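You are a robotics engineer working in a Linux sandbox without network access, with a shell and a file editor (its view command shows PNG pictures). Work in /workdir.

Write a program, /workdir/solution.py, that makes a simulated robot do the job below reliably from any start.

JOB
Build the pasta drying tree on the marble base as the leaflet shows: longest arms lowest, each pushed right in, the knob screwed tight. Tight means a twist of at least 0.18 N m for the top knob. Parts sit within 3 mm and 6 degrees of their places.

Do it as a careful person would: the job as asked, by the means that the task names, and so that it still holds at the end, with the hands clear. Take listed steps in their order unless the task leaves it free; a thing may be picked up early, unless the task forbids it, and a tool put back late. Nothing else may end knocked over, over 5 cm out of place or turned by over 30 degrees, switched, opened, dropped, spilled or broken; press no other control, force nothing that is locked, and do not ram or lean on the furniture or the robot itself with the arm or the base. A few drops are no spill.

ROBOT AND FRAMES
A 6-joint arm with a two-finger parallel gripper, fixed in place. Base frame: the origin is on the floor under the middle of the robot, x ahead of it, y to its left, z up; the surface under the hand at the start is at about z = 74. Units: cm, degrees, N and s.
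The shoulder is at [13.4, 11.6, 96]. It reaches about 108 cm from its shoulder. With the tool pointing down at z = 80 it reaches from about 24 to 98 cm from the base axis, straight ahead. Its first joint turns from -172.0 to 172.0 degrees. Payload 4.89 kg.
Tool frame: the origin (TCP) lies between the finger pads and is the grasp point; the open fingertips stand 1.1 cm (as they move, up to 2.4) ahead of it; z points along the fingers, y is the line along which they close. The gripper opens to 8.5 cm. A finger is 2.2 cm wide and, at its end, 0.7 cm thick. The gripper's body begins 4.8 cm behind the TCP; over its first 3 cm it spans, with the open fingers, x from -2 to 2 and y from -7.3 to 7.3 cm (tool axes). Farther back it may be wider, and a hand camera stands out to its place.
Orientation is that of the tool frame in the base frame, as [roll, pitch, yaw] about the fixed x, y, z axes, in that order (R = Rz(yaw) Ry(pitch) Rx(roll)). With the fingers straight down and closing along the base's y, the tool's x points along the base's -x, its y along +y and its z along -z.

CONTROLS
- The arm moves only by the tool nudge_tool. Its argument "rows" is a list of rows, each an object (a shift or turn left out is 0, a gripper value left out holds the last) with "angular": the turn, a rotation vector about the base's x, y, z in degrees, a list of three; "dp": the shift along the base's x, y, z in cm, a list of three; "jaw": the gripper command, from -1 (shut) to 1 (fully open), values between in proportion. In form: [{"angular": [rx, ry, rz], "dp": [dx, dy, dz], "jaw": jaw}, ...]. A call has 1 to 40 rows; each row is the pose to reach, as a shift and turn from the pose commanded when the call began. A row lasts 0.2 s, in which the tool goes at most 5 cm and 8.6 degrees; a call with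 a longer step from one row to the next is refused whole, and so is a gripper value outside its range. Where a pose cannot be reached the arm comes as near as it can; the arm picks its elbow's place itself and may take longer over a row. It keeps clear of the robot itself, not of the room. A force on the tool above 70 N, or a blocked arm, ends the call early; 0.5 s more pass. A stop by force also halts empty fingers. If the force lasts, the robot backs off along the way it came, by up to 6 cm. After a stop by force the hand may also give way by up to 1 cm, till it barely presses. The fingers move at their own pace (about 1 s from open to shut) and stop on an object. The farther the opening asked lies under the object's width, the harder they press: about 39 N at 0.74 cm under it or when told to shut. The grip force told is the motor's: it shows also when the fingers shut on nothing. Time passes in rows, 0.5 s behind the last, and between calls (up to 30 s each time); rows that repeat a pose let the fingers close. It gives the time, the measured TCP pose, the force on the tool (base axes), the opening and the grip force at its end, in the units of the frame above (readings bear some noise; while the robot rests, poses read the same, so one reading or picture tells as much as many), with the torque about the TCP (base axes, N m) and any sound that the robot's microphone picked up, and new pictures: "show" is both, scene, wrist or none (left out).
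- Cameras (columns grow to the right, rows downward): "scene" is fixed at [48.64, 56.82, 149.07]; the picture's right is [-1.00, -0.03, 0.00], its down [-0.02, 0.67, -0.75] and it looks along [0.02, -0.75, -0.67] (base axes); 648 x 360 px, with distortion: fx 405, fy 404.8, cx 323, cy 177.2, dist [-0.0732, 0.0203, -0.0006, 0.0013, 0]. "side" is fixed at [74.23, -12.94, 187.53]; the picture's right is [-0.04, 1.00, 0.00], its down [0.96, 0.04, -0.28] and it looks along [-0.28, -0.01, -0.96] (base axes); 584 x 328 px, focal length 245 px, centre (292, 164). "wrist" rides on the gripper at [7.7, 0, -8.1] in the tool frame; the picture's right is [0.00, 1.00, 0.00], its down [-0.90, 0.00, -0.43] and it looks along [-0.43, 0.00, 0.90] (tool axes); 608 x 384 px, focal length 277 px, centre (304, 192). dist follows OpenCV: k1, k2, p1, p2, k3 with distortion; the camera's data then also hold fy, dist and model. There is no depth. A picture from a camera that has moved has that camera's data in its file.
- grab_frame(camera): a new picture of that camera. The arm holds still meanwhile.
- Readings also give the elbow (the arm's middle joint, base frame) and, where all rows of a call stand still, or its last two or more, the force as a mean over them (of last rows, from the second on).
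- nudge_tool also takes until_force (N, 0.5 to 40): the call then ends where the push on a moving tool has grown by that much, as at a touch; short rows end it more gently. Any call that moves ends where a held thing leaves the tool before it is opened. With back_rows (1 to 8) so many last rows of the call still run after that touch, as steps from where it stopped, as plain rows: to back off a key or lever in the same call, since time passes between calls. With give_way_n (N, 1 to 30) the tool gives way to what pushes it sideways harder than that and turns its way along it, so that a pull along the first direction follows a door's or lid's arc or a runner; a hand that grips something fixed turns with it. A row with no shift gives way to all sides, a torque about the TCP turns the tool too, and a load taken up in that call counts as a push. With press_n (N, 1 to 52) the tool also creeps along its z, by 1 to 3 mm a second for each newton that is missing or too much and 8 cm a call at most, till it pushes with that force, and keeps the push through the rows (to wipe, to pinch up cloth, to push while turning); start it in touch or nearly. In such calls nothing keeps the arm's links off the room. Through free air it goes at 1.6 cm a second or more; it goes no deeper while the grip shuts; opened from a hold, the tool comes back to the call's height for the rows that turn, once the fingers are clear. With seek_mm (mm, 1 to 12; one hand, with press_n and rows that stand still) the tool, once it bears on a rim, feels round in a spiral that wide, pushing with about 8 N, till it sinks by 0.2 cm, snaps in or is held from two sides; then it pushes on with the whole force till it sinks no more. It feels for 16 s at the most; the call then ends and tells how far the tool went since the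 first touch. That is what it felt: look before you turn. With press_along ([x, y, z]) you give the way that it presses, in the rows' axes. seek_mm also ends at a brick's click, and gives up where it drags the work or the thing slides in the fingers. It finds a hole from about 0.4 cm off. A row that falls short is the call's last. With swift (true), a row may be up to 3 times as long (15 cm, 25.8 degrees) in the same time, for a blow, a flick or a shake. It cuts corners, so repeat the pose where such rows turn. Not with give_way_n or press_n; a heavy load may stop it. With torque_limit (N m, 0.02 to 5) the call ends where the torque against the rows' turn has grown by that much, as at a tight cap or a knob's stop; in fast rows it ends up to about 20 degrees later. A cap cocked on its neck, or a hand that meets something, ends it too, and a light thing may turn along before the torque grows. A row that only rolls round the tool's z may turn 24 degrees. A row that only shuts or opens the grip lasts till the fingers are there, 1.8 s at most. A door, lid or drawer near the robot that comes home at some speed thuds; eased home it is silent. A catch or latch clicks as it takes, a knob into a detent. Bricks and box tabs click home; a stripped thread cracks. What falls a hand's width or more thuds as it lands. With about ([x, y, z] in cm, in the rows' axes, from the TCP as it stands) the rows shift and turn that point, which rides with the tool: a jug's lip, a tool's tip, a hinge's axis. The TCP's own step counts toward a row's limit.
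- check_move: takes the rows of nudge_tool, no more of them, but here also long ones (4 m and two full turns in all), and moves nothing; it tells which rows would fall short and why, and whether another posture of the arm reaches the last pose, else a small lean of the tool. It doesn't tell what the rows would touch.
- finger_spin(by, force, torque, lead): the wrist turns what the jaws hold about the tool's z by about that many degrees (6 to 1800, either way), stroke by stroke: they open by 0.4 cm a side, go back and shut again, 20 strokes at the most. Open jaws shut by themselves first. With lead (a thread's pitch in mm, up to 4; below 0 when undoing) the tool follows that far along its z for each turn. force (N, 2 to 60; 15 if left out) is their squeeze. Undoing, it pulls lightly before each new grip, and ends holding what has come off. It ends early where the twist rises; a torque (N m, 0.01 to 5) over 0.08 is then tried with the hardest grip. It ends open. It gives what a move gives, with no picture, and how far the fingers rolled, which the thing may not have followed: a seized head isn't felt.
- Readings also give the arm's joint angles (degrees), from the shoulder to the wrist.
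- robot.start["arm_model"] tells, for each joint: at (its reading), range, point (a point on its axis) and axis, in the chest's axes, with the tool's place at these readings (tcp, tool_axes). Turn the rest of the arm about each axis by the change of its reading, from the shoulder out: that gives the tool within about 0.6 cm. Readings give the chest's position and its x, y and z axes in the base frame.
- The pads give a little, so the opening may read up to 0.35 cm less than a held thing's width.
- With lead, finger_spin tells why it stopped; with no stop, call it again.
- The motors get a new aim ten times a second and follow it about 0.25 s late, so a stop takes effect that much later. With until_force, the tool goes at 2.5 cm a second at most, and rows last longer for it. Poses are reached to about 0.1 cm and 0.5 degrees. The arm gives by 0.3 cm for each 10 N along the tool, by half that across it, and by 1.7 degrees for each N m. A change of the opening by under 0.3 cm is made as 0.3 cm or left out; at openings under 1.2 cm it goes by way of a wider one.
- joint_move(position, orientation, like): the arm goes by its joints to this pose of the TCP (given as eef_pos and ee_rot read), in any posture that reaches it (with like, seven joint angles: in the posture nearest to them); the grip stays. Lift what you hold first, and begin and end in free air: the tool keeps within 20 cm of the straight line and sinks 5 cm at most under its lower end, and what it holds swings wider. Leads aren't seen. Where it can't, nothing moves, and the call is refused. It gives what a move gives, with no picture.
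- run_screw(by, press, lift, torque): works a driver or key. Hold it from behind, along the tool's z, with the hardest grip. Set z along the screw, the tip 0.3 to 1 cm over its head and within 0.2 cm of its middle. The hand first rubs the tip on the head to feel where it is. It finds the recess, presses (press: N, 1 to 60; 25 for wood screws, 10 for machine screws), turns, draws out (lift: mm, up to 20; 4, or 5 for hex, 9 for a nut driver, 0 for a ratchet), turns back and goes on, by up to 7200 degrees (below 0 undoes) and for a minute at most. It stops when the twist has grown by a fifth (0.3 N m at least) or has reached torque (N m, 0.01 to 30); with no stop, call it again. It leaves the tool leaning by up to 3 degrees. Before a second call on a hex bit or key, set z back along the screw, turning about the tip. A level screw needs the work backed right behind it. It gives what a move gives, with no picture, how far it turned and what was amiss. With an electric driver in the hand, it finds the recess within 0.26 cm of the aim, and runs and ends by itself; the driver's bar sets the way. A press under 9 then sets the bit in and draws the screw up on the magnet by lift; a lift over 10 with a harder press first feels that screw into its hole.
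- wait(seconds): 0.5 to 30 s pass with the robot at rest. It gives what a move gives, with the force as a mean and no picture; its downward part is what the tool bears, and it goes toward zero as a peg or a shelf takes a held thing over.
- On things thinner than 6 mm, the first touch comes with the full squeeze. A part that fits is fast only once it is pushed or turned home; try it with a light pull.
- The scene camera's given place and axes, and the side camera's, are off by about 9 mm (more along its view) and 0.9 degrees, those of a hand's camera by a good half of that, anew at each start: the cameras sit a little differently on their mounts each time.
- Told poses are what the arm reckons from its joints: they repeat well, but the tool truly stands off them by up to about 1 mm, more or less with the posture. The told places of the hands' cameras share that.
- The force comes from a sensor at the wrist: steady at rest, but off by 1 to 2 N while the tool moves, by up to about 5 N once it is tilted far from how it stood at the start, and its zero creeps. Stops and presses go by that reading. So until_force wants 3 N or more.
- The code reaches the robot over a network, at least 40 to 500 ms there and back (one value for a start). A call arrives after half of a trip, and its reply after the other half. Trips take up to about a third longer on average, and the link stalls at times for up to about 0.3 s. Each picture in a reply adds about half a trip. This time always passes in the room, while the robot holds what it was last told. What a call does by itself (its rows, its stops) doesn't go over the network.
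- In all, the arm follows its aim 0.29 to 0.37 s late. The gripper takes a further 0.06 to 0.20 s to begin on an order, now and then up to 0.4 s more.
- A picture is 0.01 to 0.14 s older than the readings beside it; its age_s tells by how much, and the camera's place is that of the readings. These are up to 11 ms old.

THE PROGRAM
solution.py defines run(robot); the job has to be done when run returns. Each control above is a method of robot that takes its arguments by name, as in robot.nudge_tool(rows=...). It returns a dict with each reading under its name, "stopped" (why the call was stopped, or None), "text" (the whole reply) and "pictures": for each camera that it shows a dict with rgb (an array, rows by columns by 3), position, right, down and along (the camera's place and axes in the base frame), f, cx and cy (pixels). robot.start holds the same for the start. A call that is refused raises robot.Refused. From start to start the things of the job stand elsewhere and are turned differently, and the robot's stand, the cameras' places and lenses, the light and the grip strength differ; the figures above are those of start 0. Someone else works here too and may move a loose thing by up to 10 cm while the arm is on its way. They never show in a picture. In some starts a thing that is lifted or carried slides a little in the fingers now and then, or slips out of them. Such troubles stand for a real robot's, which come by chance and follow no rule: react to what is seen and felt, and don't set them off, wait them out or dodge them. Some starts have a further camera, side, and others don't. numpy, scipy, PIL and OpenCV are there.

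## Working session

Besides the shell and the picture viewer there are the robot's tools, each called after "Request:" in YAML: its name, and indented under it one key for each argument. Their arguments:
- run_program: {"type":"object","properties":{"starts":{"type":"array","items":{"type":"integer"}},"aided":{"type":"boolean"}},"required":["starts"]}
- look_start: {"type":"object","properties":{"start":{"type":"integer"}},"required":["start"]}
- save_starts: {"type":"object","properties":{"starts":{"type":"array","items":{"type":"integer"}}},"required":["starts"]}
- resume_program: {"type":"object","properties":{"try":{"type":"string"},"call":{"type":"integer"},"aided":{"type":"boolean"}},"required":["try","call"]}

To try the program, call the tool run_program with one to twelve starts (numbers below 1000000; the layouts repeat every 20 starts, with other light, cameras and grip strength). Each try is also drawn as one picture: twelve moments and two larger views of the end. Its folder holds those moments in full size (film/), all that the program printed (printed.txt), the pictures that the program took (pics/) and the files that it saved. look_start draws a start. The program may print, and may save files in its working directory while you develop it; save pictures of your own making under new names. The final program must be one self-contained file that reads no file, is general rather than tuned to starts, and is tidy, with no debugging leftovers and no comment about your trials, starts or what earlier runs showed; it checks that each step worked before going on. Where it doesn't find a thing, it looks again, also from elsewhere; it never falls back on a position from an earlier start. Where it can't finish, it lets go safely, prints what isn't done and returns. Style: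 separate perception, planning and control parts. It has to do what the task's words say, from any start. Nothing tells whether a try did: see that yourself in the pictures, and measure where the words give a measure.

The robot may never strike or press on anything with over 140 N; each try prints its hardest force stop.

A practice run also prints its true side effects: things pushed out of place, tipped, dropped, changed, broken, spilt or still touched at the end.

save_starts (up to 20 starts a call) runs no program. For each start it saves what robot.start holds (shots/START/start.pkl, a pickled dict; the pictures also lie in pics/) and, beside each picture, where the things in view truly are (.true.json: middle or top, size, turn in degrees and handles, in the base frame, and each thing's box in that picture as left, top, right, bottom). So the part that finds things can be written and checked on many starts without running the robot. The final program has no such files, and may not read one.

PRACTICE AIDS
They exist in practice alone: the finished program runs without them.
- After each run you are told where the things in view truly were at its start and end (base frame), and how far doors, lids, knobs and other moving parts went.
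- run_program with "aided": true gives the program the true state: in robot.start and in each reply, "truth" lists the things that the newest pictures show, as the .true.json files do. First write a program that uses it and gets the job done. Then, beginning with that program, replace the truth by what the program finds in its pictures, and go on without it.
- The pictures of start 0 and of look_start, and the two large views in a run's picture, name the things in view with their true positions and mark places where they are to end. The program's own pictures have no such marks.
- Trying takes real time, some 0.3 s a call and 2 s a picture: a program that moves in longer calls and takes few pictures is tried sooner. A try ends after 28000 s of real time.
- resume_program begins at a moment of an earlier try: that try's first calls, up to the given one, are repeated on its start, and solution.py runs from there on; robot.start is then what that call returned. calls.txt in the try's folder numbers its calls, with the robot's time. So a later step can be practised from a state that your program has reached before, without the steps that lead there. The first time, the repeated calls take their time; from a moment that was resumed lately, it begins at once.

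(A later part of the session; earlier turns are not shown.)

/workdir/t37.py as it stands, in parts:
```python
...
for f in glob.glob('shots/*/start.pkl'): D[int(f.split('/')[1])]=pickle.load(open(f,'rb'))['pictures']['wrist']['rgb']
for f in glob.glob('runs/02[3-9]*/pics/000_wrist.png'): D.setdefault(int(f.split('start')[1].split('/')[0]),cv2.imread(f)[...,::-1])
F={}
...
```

View /workdir/v/a.png

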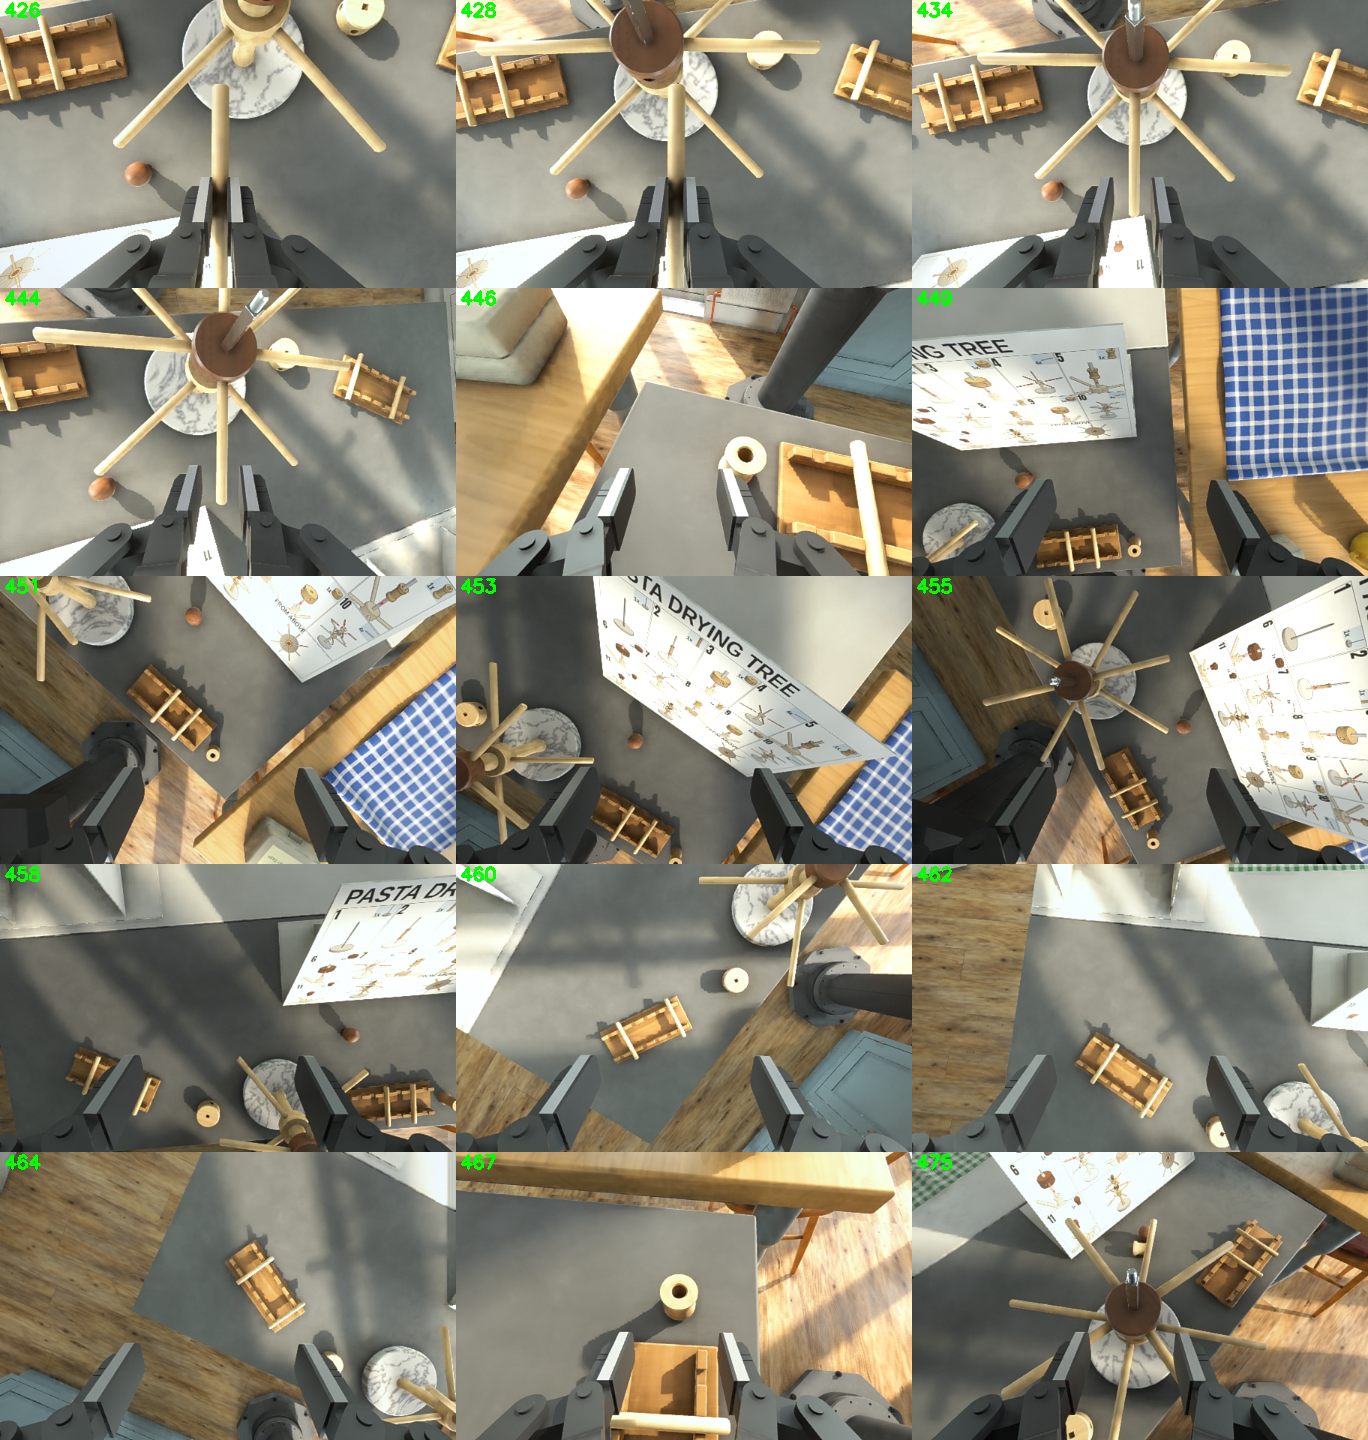

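View /workdir/v/b.png

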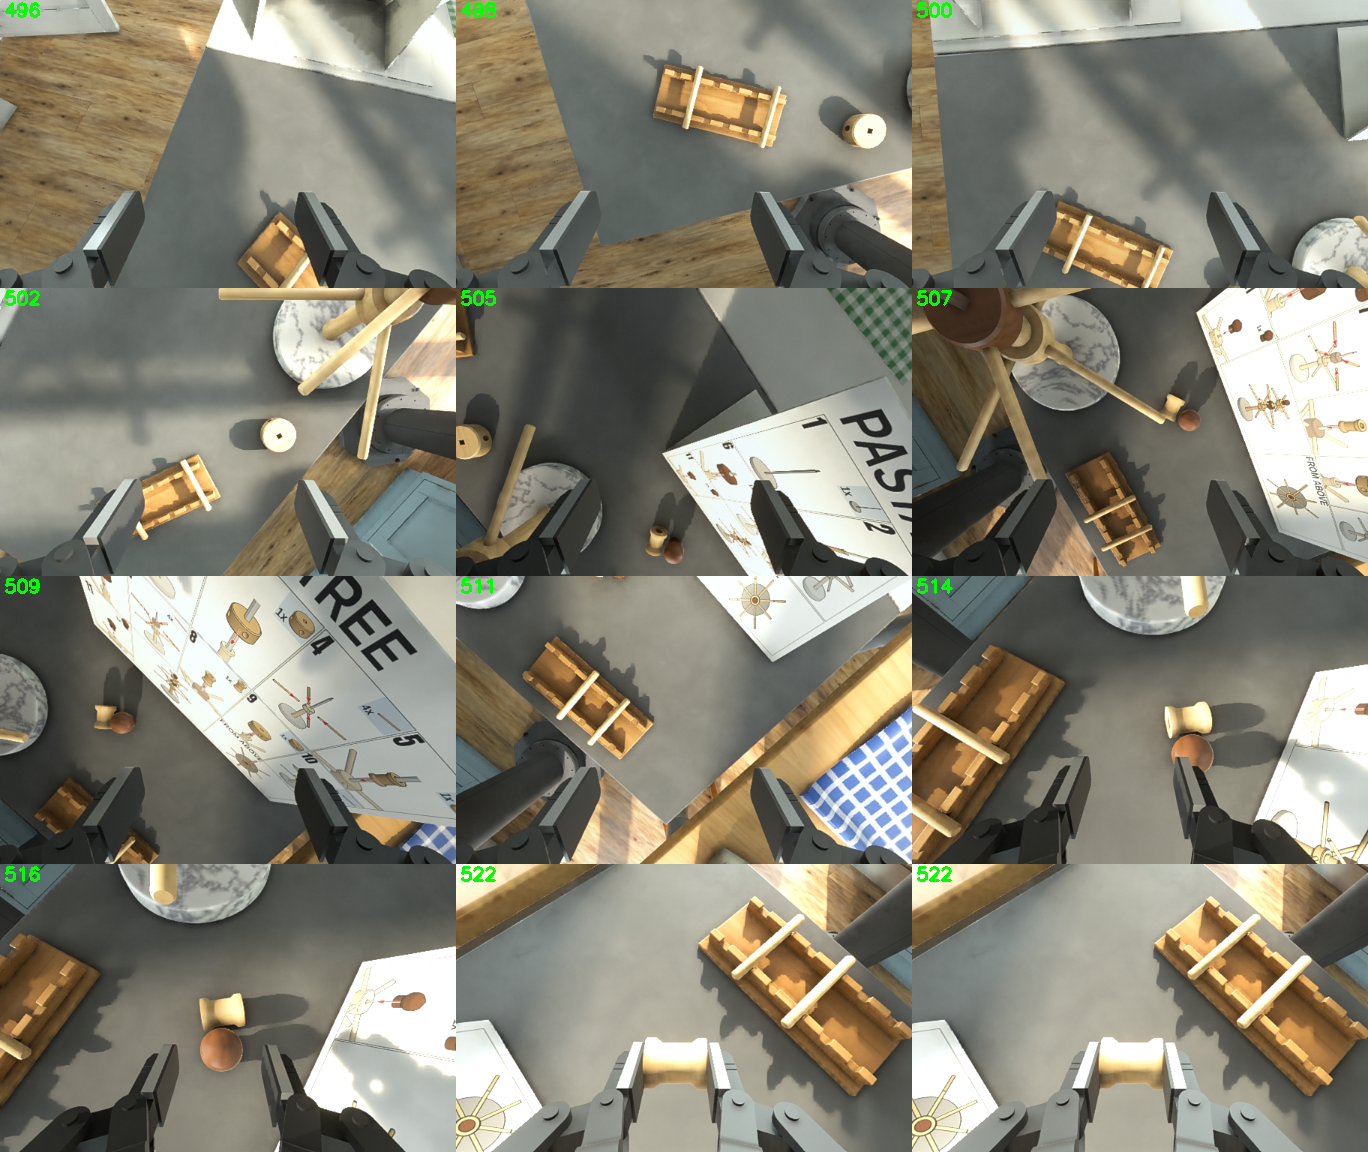

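```bash
cd /workdir; cat src/a2b_fit.py; cat dev/rec.py
```

```text
# ---- Fitting a shape to the edges in pictures ----

FLANK, RIM, HOLE = range(3)  # sorts of edges: the long sides of an arm, all other outlines, and mouths of holes


def contour(kind, eye):
    """Samples of the edges that a shape shows to an eye in its own frame.

    Rows of point, tangent, direction away from the wood, and the sort of edge."""
    spacing = max(0.1, np.linalg.norm(eye) / 90)
    (radii, levels), steps = kind.profile.T, np.diff(kind.profile, axis=0)
    normals = np.r_[[(0, -1)], unit(steps[:, ::-1] * (1, -1)), [(0, 1)]]
    found = []

    def add(points, tangents, outward, sort):
        points, tangents, outward = np.broadcast_arrays(points, tangents, outward)
        found.append(np.c_[points, tangents, outward, np.full(len(points), sort)])

    for radius, level, below, above in zip(radii, levels, normals, normals[1:]):
        out = heading(np.linspace(0, 360, int(6.3 * radius / spacing) + 12, endpoint=False))
        points = radius * out + level * UP
        lower, upper = (dot(n[0] * out + n[1] * UP, eye - points) for n in (below, above))
        edge = lower * upper < 0
        if below[0] * above[1] > below[1] * above[0]:
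            add(points[edge], np.cross(UP, out[edge]), (below + above)[0] * out[edge] + (below + above)[1] * UP, RIM)
    for (radius, level), step, normal in zip(kind.profile, steps, normals[1:]):
        cosine = (radius - normal[1] / normal[0] * (eye[2] - level)) / (np.hypot(*eye[:2]) + 1e-9)
        count = int(np.linalg.norm(step) / spacing)
        if abs(cosine) < 1 and count:
            for out in heading(azimuth(eye) + np.degrees(np.arccos(cosine)) * np.array([1, -1])):
                along = step[0] * out + step[1] * UP
                shares = (np.arange(count)[:, None] + 0.5) / count
                add(radius * out + level * UP + shares * along, along, normal[0] * out + normal[1] * UP,
                    FLANK if kind.family == "arm" else RIM)

    end = np.sign(eye[2]) * levels[-1] * UP
    out = heading(np.arange(0, 360, 15.0))
    if abs(unit(eye - end)[2]) > 0.4 and kind.family == "sleeve":
        add(end - 0.1 * unit(end) + ROUND_BORE / 2 * out, np.cross(UP, out), -out, HOLE)
    if abs(unit(eye - end)[2]) > 0.4 and kind.family == "hub":
        for face in out[::6]:
            along = np.cross(UP, face)
            shares = np.linspace(-0.3, 0.3, int(3 / spacing))[:, None]
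            add(end + SQUARE_BORE / 2 * face + shares * along, along, -face, HOLE)
    for axis in heading(np.array(kind.sockets)):
        if unit(eye - kind.radius * axis) @ axis > 0.15:
            spokes = out[:, :1] * np.cross(UP, axis) + out[:, 1:2] * UP
            depth = np.sqrt(kind.radius ** 2 - (SOCKET_WIDTH / 2 * out[:, :1]) ** 2)
            add(depth * axis + SOCKET_WIDTH / 2 * spokes, np.cross(axis, spokes), -spokes, HOLE)

    samples = np.vstack(found)
    sight = samples[:, None, :3] + np.geomspace(0.2, 8, 16)[:, None] * unit(eye - samples[:, :3])[:, None]
    inside = np.interp(sight[..., 2], levels, radii, left=0, right=0) - np.hypot(sight[..., 0], sight[..., 1])
    return samples[inside.max(1) < 0.03]


def behind_fingers(view, points):
    """Which points the fingers hide, or come close to hiding."""
    local, eye = (place(inverse(view.tool), each) for each in (points, view.camera[:3, 3]))
    x, y, z = np.moveaxis(local[:, None] + np.linspace(0, 0.9, 90)[:, None] * (eye - local)[:, None], -1, 0)
    gap, back = view.opening / 2, fingertip(view.opening) - z
    pads = (np.abs(x) < 1.25) & (np.abs(np.abs(y) - gap - 0.6) < 0.85) & (back > -0.1) & (back < 4)
    links = (np.abs(x) < 2.0) & (np.abs(y) < 7.5) & (back > 3.7) & ((np.abs(y) > gap - 0.6) | (z < -3.9))
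    return (pads | links).any(1)


def in_sight(view, points, screens):
    """Which points the picture shows. The screens are solids that may hide them."""
    seen = view.shows(view.project(points)) & ~behind_fingers(view, points)
    for screen in screens:
        seen &= ~screen.hides(points, view.camera[:3, 3])
    return seen


def find_edges(view, pixels, normals, wooden, darkening, reach):
    """Along each normal: how far off the best edge lies, and its weight from 0 to 1.

    An edge may lead from wood to something else if wooden is set, and from bright to dark where darkening is."""
    steps = np.arange(-reach - 3, reach + 3.1, 0.5)
    rgb = view.colours(pixels[:, None] + steps[:, None] * normals[:, None])
    warm, bright = warmth(rgb) - view.hand_camera.cast, brightness(rgb)
    wood = np.maximum(ramp(warm, 0.12, 0.3), ramp(rgb[..., 0], 195, 240))
    inner, outer, steps = np.s_[:, 1:-9], np.s_[:, 9:-1], steps[5:-5]
    darker, colder = bright[inner] - bright[outer], warm[inner] - warm[outer]
    stands_out = np.max([2 * np.maximum(colder, 0) + 0.7 * darker * (1 - ramp(warm[outer], 0.3, 0.6)), 1.5 * colder,
                         0.3 * (np.abs(darker) + np.abs(colder))], 0)
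    likely = np.maximum(darkening[:, None] * 1.5 * darker, wooden * stands_out * wood[inner])
    slope = np.linalg.norm(rgb[:, 6:-4] - rgb[:, 4:-6], axis=-1)
    before, here, after = slope[:, :-2], slope[:, 1:-1], slope[:, 2:]
    score = np.tanh(2 * likely[:, 1:-1]) * np.tanh(here / 20) * ((here >= before) & (here > after))
    best = np.arange(len(pixels)), np.argmax(score * np.exp(-0.5 * (steps[1:-1] / reach) ** 2), 1)
    vertex = 0.25 * (before - after)[best] / np.minimum((before - 2 * here + after)[best], -1e-6)
    return steps[1:-1][best[1]] + np.clip(vertex, -0.25, 0.25), np.maximum(score[best], 0)


@dataclass
class Fit:
    pose: np.ndarray
    support: np.ndarray  # for each sort of edge, the share that the pictures bear out; NaN if none is in view

    @property
    def outer(self):
        """The lesser support of flanks and rims."""
        return np.nan_to_num(np.fmin(self.support[FLANK], self.support[RIM]))

    @property
    def overall(self):
        return np.nansum(self.support) / max(np.isfinite(self.support).sum(), 1)


def fit(kind, guess, views, spread, reaches=(8, 5, 3, 2, 2), held=False, screens=()):
    """Refines the pose of a shape; spread is how sure the guess is, along and about its own axes.

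    A held shape's pose is in the tool frame."""
    change = np.zeros(7)  # the last entry: by how many pixels blur swells the outline
    prior = 1 / np.r_[spread, 0.3]
    for reach in reaches:
        slopes, gaps, weights, sorts = [], [], [], []
        for view in views:
            frame = (view.tool if held else np.eye(4)) @ nudged(guess, change[:6])
            samples = contour(kind, place(inverse(frame), view.camera[:3, 3]))
            points = place(frame, samples[:, :3])
            seen = in_sight(view, points, screens)
            if not seen.any():
                continue
            local, tangents, outward, sort = np.split(samples[seen], (3, 6, 9), 1)
            pixels = view.project(points[seen])
            along, away = (view.project(place(frame, local + 0.01 * d)) - pixels for d in (tangents, outward))
            normals = unit(along[:, ::-1] * (1, -1) + 1e-12)
            normals *= np.where(dot(normals, away) < 0, -1, 1)[:, None]
            stone = kind is MARBLE
            gap, weight = find_edges(view, pixels, normals, not stone, (sort[:, 0] == HOLE) | stone, reach)
            moves = [dot(view.project(place(nudged(frame, d), local)) - pixels, normals) for d in np.eye(6) / 100]
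            slopes.append(np.c_[100 * np.transpose(moves), sort != HOLE])
            gaps.append(gap - change[6] * (sort[:, 0] != HOLE))
            weights.append(weight)
            sorts.append(sort[:, 0])
        if not slopes:
            return Fit(guess, np.full(3, np.nan))
        slopes, gaps, weights, sorts = map(np.concatenate, (slopes, gaps, weights, sorts))
        step = np.zeros(7)
        for scale in (reach / 2, reach / 3, reach / 4, reach / 4):
            trust = weights / (1 + ((gaps - slopes @ step) / scale) ** 2)
            step = np.linalg.solve(slopes.T * trust @ slopes + np.diag(prior ** 2),
                                   slopes.T @ (trust * gaps) - prior ** 2 * change)
        change += step
    agree = (np.abs(gaps - slopes @ step) < 1.2) & (weights > 0.15)
    return Fit(nudged(guess, change[:6]),
               np.array([agree[sorts == sort].mean() if (sorts == sort).sum() > 4 else np.nan for sort in range(3)]))


def fit_slid(kind, guess, views):
    """Fits a held part that may have slid or tipped in the fingers since it was at the guess."""
    spread = (0.15, 0.1, 0.04, 0.7, 1.0, 0.1) if kind in ARMS else (0.2, 0.2, 0.2, 0.3, 0.3, 6)
    up, pads = UP @ views[-1].tool[:3, :3], pose((fingertip(2 * kind.radius) - 1) * UP)
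    tips = (0, 3, -3, 7, -7, 12, -12) if kind.slender else [0]
    downs = np.arange(0, 1.1 if kind in ARMS else kind.length / 2 + 0.3, 0.35)
    fits = []
    for down, ahead, tip in [*product(downs, [0], tips), *product(downs[::2], (0.5, -0.5), [0])]:
        slide = ahead * np.cross(up, (0, 1, 0)) - down * up
        start = shifted(pads @ pose(0, turn(0, tip, 0)) @ inverse(pads) @ guess, slide)
        found = fit(kind, start, views, spread, (5, 3, 2, 2), held=True)
        fits.append((found.overall - 0.1 * min(np.linalg.norm(slide), 1.0) - 0.015 * abs(tip), found))
        if fits[0][0] > 0.85:
            break
    return max(fits, key=lambda each: each[0])[1]


def fit_held(kind, guess, views):
    """The pose in the tool frame of a part that was gripped at the guess; None if it is far from there.

    The camera can hardly tell the height of an arm or the knob, so that is kept unless it is clearly off.
    The fingers hide most of the knob, so it may also go unseen."""
    spread = (0.01, 0.1, 0.15, 0.7, 0.05, 0.1) if kind in ARMS else (0.2, 0.2, 0.01, 0.3, 0.3, 6)
    kept = fit(kind, guess, views, spread, (5, 3, 2, 2), held=True)
    if kind in ARMS and kept.outer > 0.6 and abs(offset(guess, kept.pose)[2]) < 0.12:
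        return kept.pose
    slid = fit_slid(kind, guess, views)
    if kind in ARMS:
        return slid.pose if slid.outer > 0.65 else kept.pose if kept.outer > 0.35 else None
    if slid.outer > 0.4 and (kind is not KNOB or abs(offset(guess, slid.pose)[2]) > 0.3):
        return slid.pose
    return kept.pose if kept.outer > 0.3 else guess if kind is KNOB else None


def settled(part):
    """The pose set exactly upright, or level for an arm, on what it rests on; None if it isn't close to such a one."""
    kind, axis = part.kind, part.pose[:3, 2]
    if kind in ARMS and abs(axis[2]) < 0.03:
        heights, axis = (RACK_HEIGHT, kind.radius, kind.radius + MARBLE.length), axis * (1, 1, 0)
    else:
        heights, axis = (kind.length / 2, kind.length / 2 + MARBLE.length) * int(part.stands), axis * UP
    return next((swung(part.pose, axis, TABLE + height) for height in heights
                 if abs(part.centre[2] - TABLE - height) < 0.25), None)


def fit_resting(part, views, screens, reaches, askew=False):
    """Fits a part at the height and slope given or, if that is allowed, askew. A hub's yaw need not be known."""
    kind, guess = part.kind, part.pose
    spread = (0.5, 0.5, 0.05, 0.1, 0.1, 10) if kind not in ARMS else (0.02, 0.4, 0.5, 3, 0.1, 0.1)
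    if askew:
        free = (0.5, 0.5, 0.5, 3, 3, spread[5])
        found = fit(kind, guess, views, free, reaches, screens=screens)
        guess, reaches = settled(Part(kind, found.pose)), (3, 2, 2)
        if guess is None:
            guess, spread = found.pose, free
    found = fit(kind, guess, views, spread, reaches, screens=screens)
    if kind.family == "hub" and found.outer > 0.5 and not found.support[HOLE] > 0.8:
        turned = [fit(kind, found.pose @ upright(0, yaw), views, spread, (4, 3, 2, 2), screens=screens)
                  for yaw in range(0, 90, 15)]
        found = max(turned, key=lambda each: np.nansum(each.support))
    return found


def looks_right(part, views, screens):
    """Whether an arm is pale and even all along, which tells it from the rails and ledges of a rack."""
    if part.kind not in ARMS:
        return True
    half, looks, least = part.kind.length / 2, [], 0.55 if part.has_fallen else 0.3
    axis = place(part.pose, np.arange(0.4 - half, half - 0.3, 0.4)[:, None] * UP)
    for view in views:
        points = axis[in_sight(view, axis, screens)]
        if len(points) > 8:
            across = unit(np.cross(part.pose[:3, 2], view.camera[:3, 3] - part.centre))
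            rgb = view.colours(view.project(points + np.array([0, -0.9, 0.9])[:, None, None] * across))
            warm, bright = warmth(rgb) - view.hand_camera.cast, brightness(rgb)
            stands_out = ((bright[0] > bright[1:] + 0.03) | (warm[1:] < 0.15)).all(0)
            uneven = np.percentile(np.abs(bright[0, 2:] - bright[0, :-2]), 75)
            looks.append((0.72 - np.median(warm[0]), 0.13 - uneven, stands_out.mean() - least))
    return bool(looks) and np.median(looks, 0).min() > 0


def fit_marble(guess, views, screens=()):
    return fit(MARBLE, guess, views, (1, 1, 0.05, 0.1, 0.1, 0.1), screens=screens)


def marble_has_stayed(site, views):
    found = fit_marble(site.marble.pose, views, site.tree()[1:])
    return found.outer > 0.4 and np.linalg.norm(offset(site.marble.pose, found.pose)[:2]) < 0.25


def fit_on_rod(site, part, views):
    """Fits a sleeve or hub that has just been built in."""
    return fit(part.kind, site.rod @ part.pose, views, (0.05, 0.05, 0.1, 0.1, 0.1, 3), screens=site.tree(part)[1:])


def fit_hub(site, hub, views, screens):
    """Fits a hub that is built in; it has some play round the rod."""
    fits = []
    for yaw in (0, 5, -5, 10, -10):
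        guess = site.rod @ hub.pose @ upright(0, yaw)
        fits.append(fit(hub.kind, guess, views, (0.1, 0.1, 0.08, 0.2, 0.2, 2), screens=site.tree(hub)[1:] + screens))
        if fits[-1].support[HOLE] > 0.6:
            return fits[-1]
    return fits[0]


def sagging(kind, seat, lack):
    """The pose of an arm that hangs in its socket and lacks this much to its seat."""
    mouth = place(seat, (kind.length / 2 - SOCKET_DEPTH) * UP)
    droop = DROOP * SOCKET_DEPTH / (SOCKET_DEPTH - np.clip(lack, 0, 1.3))
    return pose(mouth, turn(*droop * np.cross(seat[:3, 2], UP))) @ pose(-mouth) @ backed(seat, lack)


def fit_in_socket(site, part, views):
    """Fits an arm that is built in."""
    fits, screens = [], site.tree(part)[1:]
    for lack, yaw in product((0, 0.5, 1.0, 1.4), (0, 2, -2, 4.5, -4.5)):
        guess = sagging(part.kind, site.rod @ upright(0, yaw) @ part.pose, lack)
        found = fit(part.kind, guess, views, (0.1, 0.2, 0.3, 1, 0.5, 0.1), (6, 4, 3, 2, 2), screens=screens)
        fits.append((found.overall - 0.1 * lack - 0.01 * abs(yaw), found))
        if fits[-1][0] > 0.85:
            break
    return max(fits, key=lambda each: each[0])[1]


# ---------------- development harness ----------------
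import pickle, time, sys, traceback
np.set_printoptions(precision=3, suppress=True, linewidth=170)
_REC = None
def _plain(x):
    if isinstance(x, Kind): return x.name
    if isinstance(x, Part): return ('Part', x.kind.name, x.pose.copy())
    if isinstance(x, Solid): return ('Solid', x.frame, tuple(x.half))
    if isinstance(x, Fit): return ('Fit', x.pose, x.support)
    if isinstance(x, Plan): return ('Plan', _plain(x.part), x.pick, x.grip, x.put, x.cost)
    if isinstance(x, View): return ('View', x.call)
    if isinstance(x, Site): return dict(table=_plain(x.table), leaflet=x.leaflet, rod=x.rod, loose=_plain(x.loose), racks=_plain(x.racks), built=_plain(x.built))
    if isinstance(x, (list, tuple)): return [_plain(y) for y in x]
    if isinstance(x, dict): return {k: _plain(y) for k, y in x.items()}
    return x if isinstance(x, (np.ndarray, float, int, str, bool, np.generic, type(None))) else None
class Rec:
    def __init__(s, robot):
        s.r = robot; s.start = robot.start; s.Refused = robot.Refused; s.log = [('start', {}, robot.start)]; s.notes = []; s.depth = 0
    def __getattr__(s, name):
        f = getattr(s.r, name)
        def call(**kw):
            try: r = f(**kw)
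            except Exception as e:
                s.log.append((name, kw, {'refused': str(e)})); raise
            s.log.append((name, kw, r)); return r
        return call
    def save(s): pickle.dump(s.log, open('log.pkl', 'wb')); pickle.dump(s.notes, open('notes.pkl', 'wb'))
def _trace(name):
    f = globals()[name]
    def g(*a, **k):
        args = _plain(a), _plain(k); _REC.depth += 1
        try: r = f(*a, **k)
        finally: _REC.depth -= 1
        if not _REC.depth: _REC.notes.append((len(_REC.log) - 1, name, args, _plain(r)))
        return r
    globals()[name] = g
def _method(cls, name):
    f = getattr(cls, name)
    def g(self, *a, **k):
        sc = getattr(self, 'scout', self); arm = self.arm
        _REC.notes.append((len(_REC.log) - 1, '>' + name, _plain(a), dict(site=_plain(sc.site), held=_plain(arm.held), pose=arm.pose, jaw=arm.jaw, area=sc.area, cam=(arm.hand_camera.error, arm.hand_camera.cast), origin=getattr(self, 'origin', None))))
        try:
            r = f(self, *a, **k); _REC.notes.append((len(_REC.log) - 1, '<' + name, _plain(a), _plain(r))); return r
        except Trouble as e:
            if not hasattr(e, 'noted'): e.noted = 1; _REC.notes.append((len(_REC.log) - 1, '!' + name, str(e), None))
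            raise
    setattr(cls, name, g)
_K = {k.name: k for k in LEAFLET_STEPS}
def _site(d):
    s=Site(Solid(*d['table'][1:]),d['leaflet'],d['rod']);s.loose=[Part(_K[p[1]],p[2]) for p in d['loose']];s.built=[Part(_K[p[1]],p[2]) for p in d['built']];s.racks=[Solid(*r[1:]) for r in d['racks']];return s
def _restore(robot, blob):
    import base64
    d = pickle.loads(base64.b64decode(blob)); robot.start = dict(robot.start, pictures={'scene': dict(position=[0, 0, 150], along=[.6, 0, -.8])})
    b = Builder(robot); b.scout.site = _site(d['site']); b.scout.area = d['area']; b.arm.pose = d['pose']; b.arm.jaw = d['jaw']; b.origin = d.get('origin')
    b.arm.held = d['held'] and Part(_K[d['held'][1]], d['held'][2]); b.arm.hand_camera.error, b.arm.hand_camera.cast = d['cam']
    return b
_init = View.__init__
def _view(s, *a): _init(s, *a); s.call = len(_REC.log) - 1
View.__init__ = _view
for _n in ('fit', 'fit_held', 'fit_rod', 'fit_resting', 'find_parts', 'find_fallen', 'plan_part', 'plan_staging', 'plan_rescue', 'calibrate', 'find_marble', 'find_leaflet', 'fit_in_socket', 'fit_hub', 'fit_on_rod', 'marble_has_stayed'): _trace(_n)
for _n in ('explore', 'take_stock', 'take', 'put_down', 'thread', 'push_in', 'set_knob', 'tighten', 'step', 'inspect', 'push_home', 'bring_within_reach', 'find_hole', 'put_away', 'push_on', 'seen_lack', 'slide_down', 'measure_socket'):
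    for _c in (Builder, Scout):
        if hasattr(_c, _n): _method(_c, _n)
_run = run
def run(robot):
    global _REC
    _REC = robot = Rec(robot)
    try: (globals().get('experiment') or _run)(robot)
    except Exception: print(traceback.format_exc()[-900:])
    finally: robot.save()
```

```bash
cd /workdir; cat src/a2_see.py; cat lg.py; cat fake.py | head -80
```

```text
# ======================================================================================
# Perception
# ======================================================================================

@dataclass
class HandCamera:
    """What is learnt about the hand camera while the job runs."""
    error: tuple = (0.0,) * 6  # its true place against the told one, in its own axes
    cast: float = 0.0  # the warmth that grey has in its pictures


def ramp(value, low, high):
    return np.clip((value - low) / (high - low), 0, 1)


def warmth(rgb):
    return np.log((rgb[..., 0] + 8.0) / (rgb[..., 2] + 8.0))


def brightness(rgb):
    return np.log(rgb[..., 1] + 8.0)


class View:
    """One picture from the hand camera."""

    def __init__(self, picture, hand_camera, opening):
        self.rgb = np.asarray(picture["rgb"])
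        axes = np.c_[picture["right"], picture["down"], picture["along"]]
        self.told = pose(picture["position"], Rotation.from_matrix(axes).as_matrix())
        self.smooth = cv2.GaussianBlur(np.float32(self.rgb), (0, 0), 0.6)
        self.tool = self.told @ inverse(CAMERA_MOUNT)
        self.focal, self.centre = picture["f"], np.array([picture["cx"], picture["cy"]])
        self.hand_camera, self.opening = hand_camera, opening

    @property
    def camera(self):
        return nudged(self.told, self.hand_camera.error)

    @cached_property
    def edge_energy(self):
        """The products of the picture's slopes, xx, xy and yy, blurred so that a thin line counts as one edge."""
        dx, dy = (cv2.Sobel(self.smooth, -1, *order, scale=1 / 8) for order in ((1, 0), (0, 1)))
        return cv2.GaussianBlur(np.dstack([dot(dx, dx), dot(dx, dy), dot(dy, dy)]), (0, 0), 0.8)

    @cached_property
    def edge_ways(self):
        """Which way the edges run, as the cosine and sine of twice their angle; shorter if faint, 0 on the hand."""
        xx, xy, yy = np.moveaxis(cv2.GaussianBlur(self.edge_energy, (0, 0), 0.8), -1, 0)
        return np.dstack([yy - xx, -2 * xy]) / (xx + yy + 40)[..., None] * ~self.hand_mask(4)[..., None]

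    def project(self, points):
        local = place(inverse(self.camera), points)
        return self.centre + self.focal * local[..., :2] / np.maximum(local[..., 2:], 0.5)

    def colours(self, pixels):
        """The colours at a two-dimensional array of pixels."""
        return cv2.remap(self.smooth, np.float32(pixels), None, cv2.INTER_LINEAR, borderMode=cv2.BORDER_REPLICATE)

    def shows(self, pixels, margin=4):
        """Which pixels lie inside the picture."""
        return np.all((pixels > margin) & (pixels < np.array(self.rgb.shape[1::-1]) - margin - 1), -1)

    def rays(self, pixels):
        """Lines of sight in the camera's own axes."""
        return unit(np.c_[(pixels - self.centre) / self.focal, np.ones(len(pixels))])

    def hand_mask(self, margin):
        """The pixels that the gripper covers, and those within the margin of them."""
        mask = np.zeros(self.rgb.shape[:2], np.uint8)
        gap, tip = self.opening / 2, fingertip(self.opening)
        pad = np.r_[box_corners((-1.1, 1.1), (gap, gap + 0.75), [tip]),
                    box_corners((-1.1, 1.1), (gap, gap + 1.3), (tip - 0.65, tip - 3.8))]
        link = np.r_[box_corners((-1.9, 1.9), (gap - 0.3, gap + 2.2), [tip - 3.9]),
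                     box_corners((-1.9, 1.9), (0, 7.3), [-6.0])]
        for piece, side in product((pad, link), (1, -1)):
            outline = cv2.convexHull(self.project(place(self.tool, piece * (1, side, 1))).astype(np.int32))
            cv2.fillConvexPoly(mask, outline, 1)
        return cv2.dilate(mask, np.ones((2 * margin + 1,) * 2, np.uint8)) > 0


def calibrate(views):
    """The mount error that best makes the lines of sight to matching spots meet."""
    sift, matcher = cv2.SIFT_create(1200, contrastThreshold=0.02, enable_precise_upscale=True), cv2.BFMatcher()
    spots = []
    for view in views:
        keys, looks = sift.detectAndCompute(cv2.cvtColor(view.rgb, cv2.COLOR_RGB2GRAY), np.uint8(~view.hand_mask(25)))
        spots.append((view.rays(np.array([key.pt for key in keys]).reshape(-1, 2)), looks))
    pairs = np.array([(i, j, *spots[i][0][best.queryIdx], *spots[j][0][best.trainIdx])
                      for i in range(len(views)) for j in range(i) if min(len(spots[i][0]), len(spots[j][0])) > 1
                      for best, second in matcher.knnMatch(spots[i][1], spots[j][1], 2)
                      if best.distance < 0.7 * second.distance])
    told = np.array([view.told for view in views])

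    def misses(error, chosen):
        cameras = told @ nudged(np.eye(4), error)
        one, other = cameras[chosen[:, 0].astype(int)], cameras[chosen[:, 1].astype(int)]
        ray = np.einsum("nij,nj->ni", one[:, :3, :3], chosen[:, 2:5])
        other_ray = np.einsum("nij,nj->ni", other[:, :3, :3], chosen[:, 5:8])
        baseline = (one - other)[:, :3, 3]
        normal, other_normal = np.cross(baseline, ray), np.cross(baseline, other_ray)
        spread = np.sqrt(dot(normal, normal) + dot(other_normal, other_normal)) + 1e-9
        return views[0].focal * dot(normal, other_ray) / spread

    error = np.zeros(6)
    for gate in (15.0, 4.0, 1.5):
        chosen = pairs[np.abs(misses(error, pairs)) < gate]
        error = least_squares(lambda e: np.r_[misses(e, chosen), np.tile(e / 8, 100)], error,
                              loss="cauchy", f_scale=gate / 4).x
    return error
from env import *
def notes(r): return pickle.load(open(f'/workdir/runs/{r}/notes.pkl','rb'))
def f3(v,n=2): return ' '.join(f'{x:.{n}f}' for x in np.ravel(v))
def show(r,a=0,b=9999,calls=True):
    L=getlog(r);N=notes(r)
    for i in range(a,min(b+1,len(L))):
        n,k,x=L[i]
        if calls and i:
            o=' '.join(f'{q}={k[q]}' for q in k if q not in('rows','show','press_along'))
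            w=k.get('rows',[{}]);d=w[-1].get('dp',(0,0,0))
            if 'refused' in x: print(i,'REFUSED',x['refused'])
            else: print(i,f"{x['time_s']:.0f}s",'look' if k.get('show') else f"{len(w)}r[{f3(d,1)}] {o}",'@',f3(x['eef_pos']),'F',f3(x['force'],1),f"w{x['grip_width']:.2f}",(x['stopped'] or '')[:70])
        for c,name,args,res in N:
            if c!=i: continue
            if name[0]=='!': print('   ',name,args)
            elif name[0]=='>':
                if name in('>step','>explore','>inspect'): print('   ',name,args[0] if args else '')
            elif name[0]=='<':
                if name in('<find_hole','<probe','<push_on','<seen_lack','<slide_down','<push_home'): print('   ',name,res)
            elif name=='fit': print('   ',name,args[0][0],f3(offset(args[0][1],res[1])),'|',f3(res[2]))
            elif name=='fit_held': print('   ',name,args[0][0],res is not None and f3(offset(args[0][1],res)))
            elif name in('fit_hub','fit_on_rod','fit_in_socket'): print('   ',name,f3(offset(args[0][0]['rod']@args[0][1][2],res[1])),'|',f3(res[2]))
            elif name=='fit_resting': print('   ',name,f3(offset(args[0][0][2],res[1])),'|',f3(res[2]))
            elif name=='fit_rod': print('   ',name,None if res is None else f3(offset(args[0][0],res)))
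            elif name=='find_parts': print('   ',name,len(res),'of',len(args[0][1]))
            elif name.startswith('plan') and i>31: print('   ',name,res and f"tilt {np.degrees(np.arccos(-(res[2]@res[3])[2,2].clip(-1,1))):.0f} roll {np.degrees(np.arcsin((res[4]@res[3])[2,1])):.0f} cost {res[5]:.1f}")
import functools
@functools.lru_cache
def cam(r):
    c=[x[3]['cam'] for x in notes(r) if x[1][0]=='>'][-1];return HandCamera(*c)
def view(r,i,L=None):
    x=(L or getlog(r))[i][2];v=View(x['pictures']['wrist'],cam(r),x['grip_width']);v.call=i;return v
K={k.name:k for k in LEAFLET_STEPS}
def mksite(d):
    s=Site(Solid(*d['table'][1:]),d['leaflet'],d['rod']);s.loose=[Part(K[p[1]],p[2]) for p in d['loose']];s.built=[Part(K[p[1]],p[2]) for p in d['built']];s.racks=[Solid(*r[1:]) for r in d['racks']];return s
def blob(r,call,name='>step'):
    import base64
    x=[x for x in notes(r) if x[1]==name and x[0]==call][0];return f"_BLOB={base64.b64encode(pickle.dumps(x[3])).decode()!r}\n_ARGS={base64.b64encode(pickle.dumps(x[2])).decode()!r}\n"
if __name__=='__main__': show(sys.argv[1],*map(int,sys.argv[2:]))
# kinematic stand-in for the robot, for dry runs of moves
import pickle,sys,numpy as np
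from scipy.spatial.transform import Rotation as Ro
from tr import truth
class Fake:
    class Refused(Exception): pass
    def __init__(s,n,G):
        s.start=pickle.load(open(f'/workdir/shots/{n}/start.pkl','rb'));s.start['truth']=truth(n);s.G=G
        s.p=np.array(s.start['eef_pos']);s.R=Ro.from_euler('xyz',s.start['ee_rot'],degrees=True).as_matrix();s.t=0;s.w=8.53
    def nudge_tool(s,rows,show=None,**k):
        assert 1<=len(rows)<=40
        lp,lR=s.p,s.R
        for r in rows:
            p=s.p+r.get('dp',0);R=Ro.from_rotvec(r.get('angular',[0,0,0]),degrees=True).as_matrix()@s.R
            assert np.linalg.norm(p-lp)<5 and Ro.from_matrix(R@lR.T).magnitude()<np.radians(8.6)
            lp,lR=p,R;s.t+=.2
        s.p,s.R=lp,lR;s.t+=.7
        C=s.G['pose'](s.p,s.R)@s.G['CAMERA_MOUNT']
        pic=dict(s.start['pictures']['wrist'],position=C[:3,3],right=C[:3,0],down=C[:3,1],along=C[:3,2])
        return dict(stopped=None,eef_pos=s.p,ee_rot=Ro.from_matrix(s.R).as_euler('xyz',degrees=True),grip_width=s.w,force=[0,0,0],pictures={'wrist':pic},time_s=s.t)
if __name__=='__main__':
    G={};exec(open('solution.py').read(),G)
    for n in range(20):
        f=Fake(n,G);G['print']=lambda *a:print(*a) if str(a[0])=='none' else None
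        G['explore'](f);print(n,f.t)
```

```bash
cd /workdir; cat src/a0_base.py | sed -n 20,125p; ls runs/041_start1065/pics | grep png | tr '\n' ' ' | sed 's/_wrist.png//g'
```

```text
    """A step did not work."""


class Slipped(Trouble):
    """The hand has lost its part."""


# ======================================================================================
# Geometry. A pose is a 4 x 4 matrix.
# ======================================================================================

UP = np.array([0.0, 0.0, 1.0])


def unit(v):
    return np.asarray(v, float) / np.linalg.norm(v, axis=-1, keepdims=True)


def dot(a, b):
    return np.sum(a * b, -1)


def heading(degrees):
    """The level unit vector with this azimuth."""
    a = np.radians(degrees)
    return np.stack([np.cos(a), np.sin(a), np.zeros_like(a)], -1)


def azimuth(v):
    return np.degrees(np.arctan2(v[1], v[0]))


def wrap(angle, period=360.0):
    return (angle + period / 2) % period - period / 2


def turn(*vector):
    """The rotation matrix of a rotation vector."""
    return Rotation.from_rotvec(vector, degrees=True).as_matrix()


def turn_vector(matrix):
    return Rotation.from_matrix(matrix).as_rotvec(degrees=True)


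def pose(position=(0, 0, 0), rotation=np.eye(3)):
    result = np.eye(4)
    result[:3, :3], result[:3, 3] = rotation, position
    return result


def inverse(frame):
    return pose(-frame[:3, :3].T @ frame[:3, 3], frame[:3, :3].T)


def place(frame, points):
    """Points given in the frame, in the frame's parent."""
    return np.asarray(points) @ frame[:3, :3].T + frame[:3, 3]


def shifted(frame, shift):
    return pose(frame[:3, 3] + shift, frame[:3, :3])


def backed(frame, distance):
    """The frame drawn back along its own z."""
    return frame @ pose(-distance * UP)


def nudged(frame, change):
    """The frame shifted by change[:3] and turned by change[3:], both in its own axes."""
    return frame @ pose(change[:3], turn(*change[3:]))


def offset(frame, other):
    """The change that nudges the frame onto the other."""
    step = inverse(frame) @ other
    return np.r_[step[:3, 3], turn_vector(step[:3, :3])]


def upright(position, yaw=0.0):
    return pose(position, turn(0, 0, yaw))


def lying(position, yaw):
    """A frame whose z is level at this azimuth and whose x points up."""
    return pose(position, np.c_[UP, np.cross(heading(yaw), UP), heading(yaw)])


def swung(frame, axis, height):
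    """The frame moved to this height, with its z swung onto an axis that is close to it."""
    return pose((*frame[:2, 3], height), turn(*np.degrees(np.cross(frame[:3, 2], unit(axis)))) @ frame[:3, :3])


def levelled(frame, height):
    return swung(frame, frame[:3, 2] * (1, 1, 0), height)


def leaning(yaw, tilt):
    """Tool axes with the camera side toward yaw and the fingers tilted that way from straight down."""
    return turn(0, 0, yaw) @ np.diag([1.0, -1.0, -1.0]) @ turn(0, tilt, 0)


def box_corners(*spans):
    return np.array(list(product(*spans)), float)

000_scene.png 000_side.png 000 004 006 009 011 015 018 020 023 027 030 033 035 038 040 046 049 058 068 076 078 081 083 087 089 092 094 097 099 101 103 107 109 112 114 117 119 126 134 140 142 154 159 167 169 179 181 184 190 192 199 201 203 210 212 218 220 223 229 231 238 240 242 248 250 257 259 265 267 276 278 280 282 285 288 290 292 294 301 303 313 315 321 323 325 327 329 333 335 337 339 341 348 350 359 361 363 370 372 378 380 382 388 390 397 399 401 407 409 416 418 420 426 428 434 444 446 449 451 453 455 458 460 462 464 467 475 478 480 482 484 487 489 491 494 496 498 500 502 505 507 509 511 514 516 522 
```

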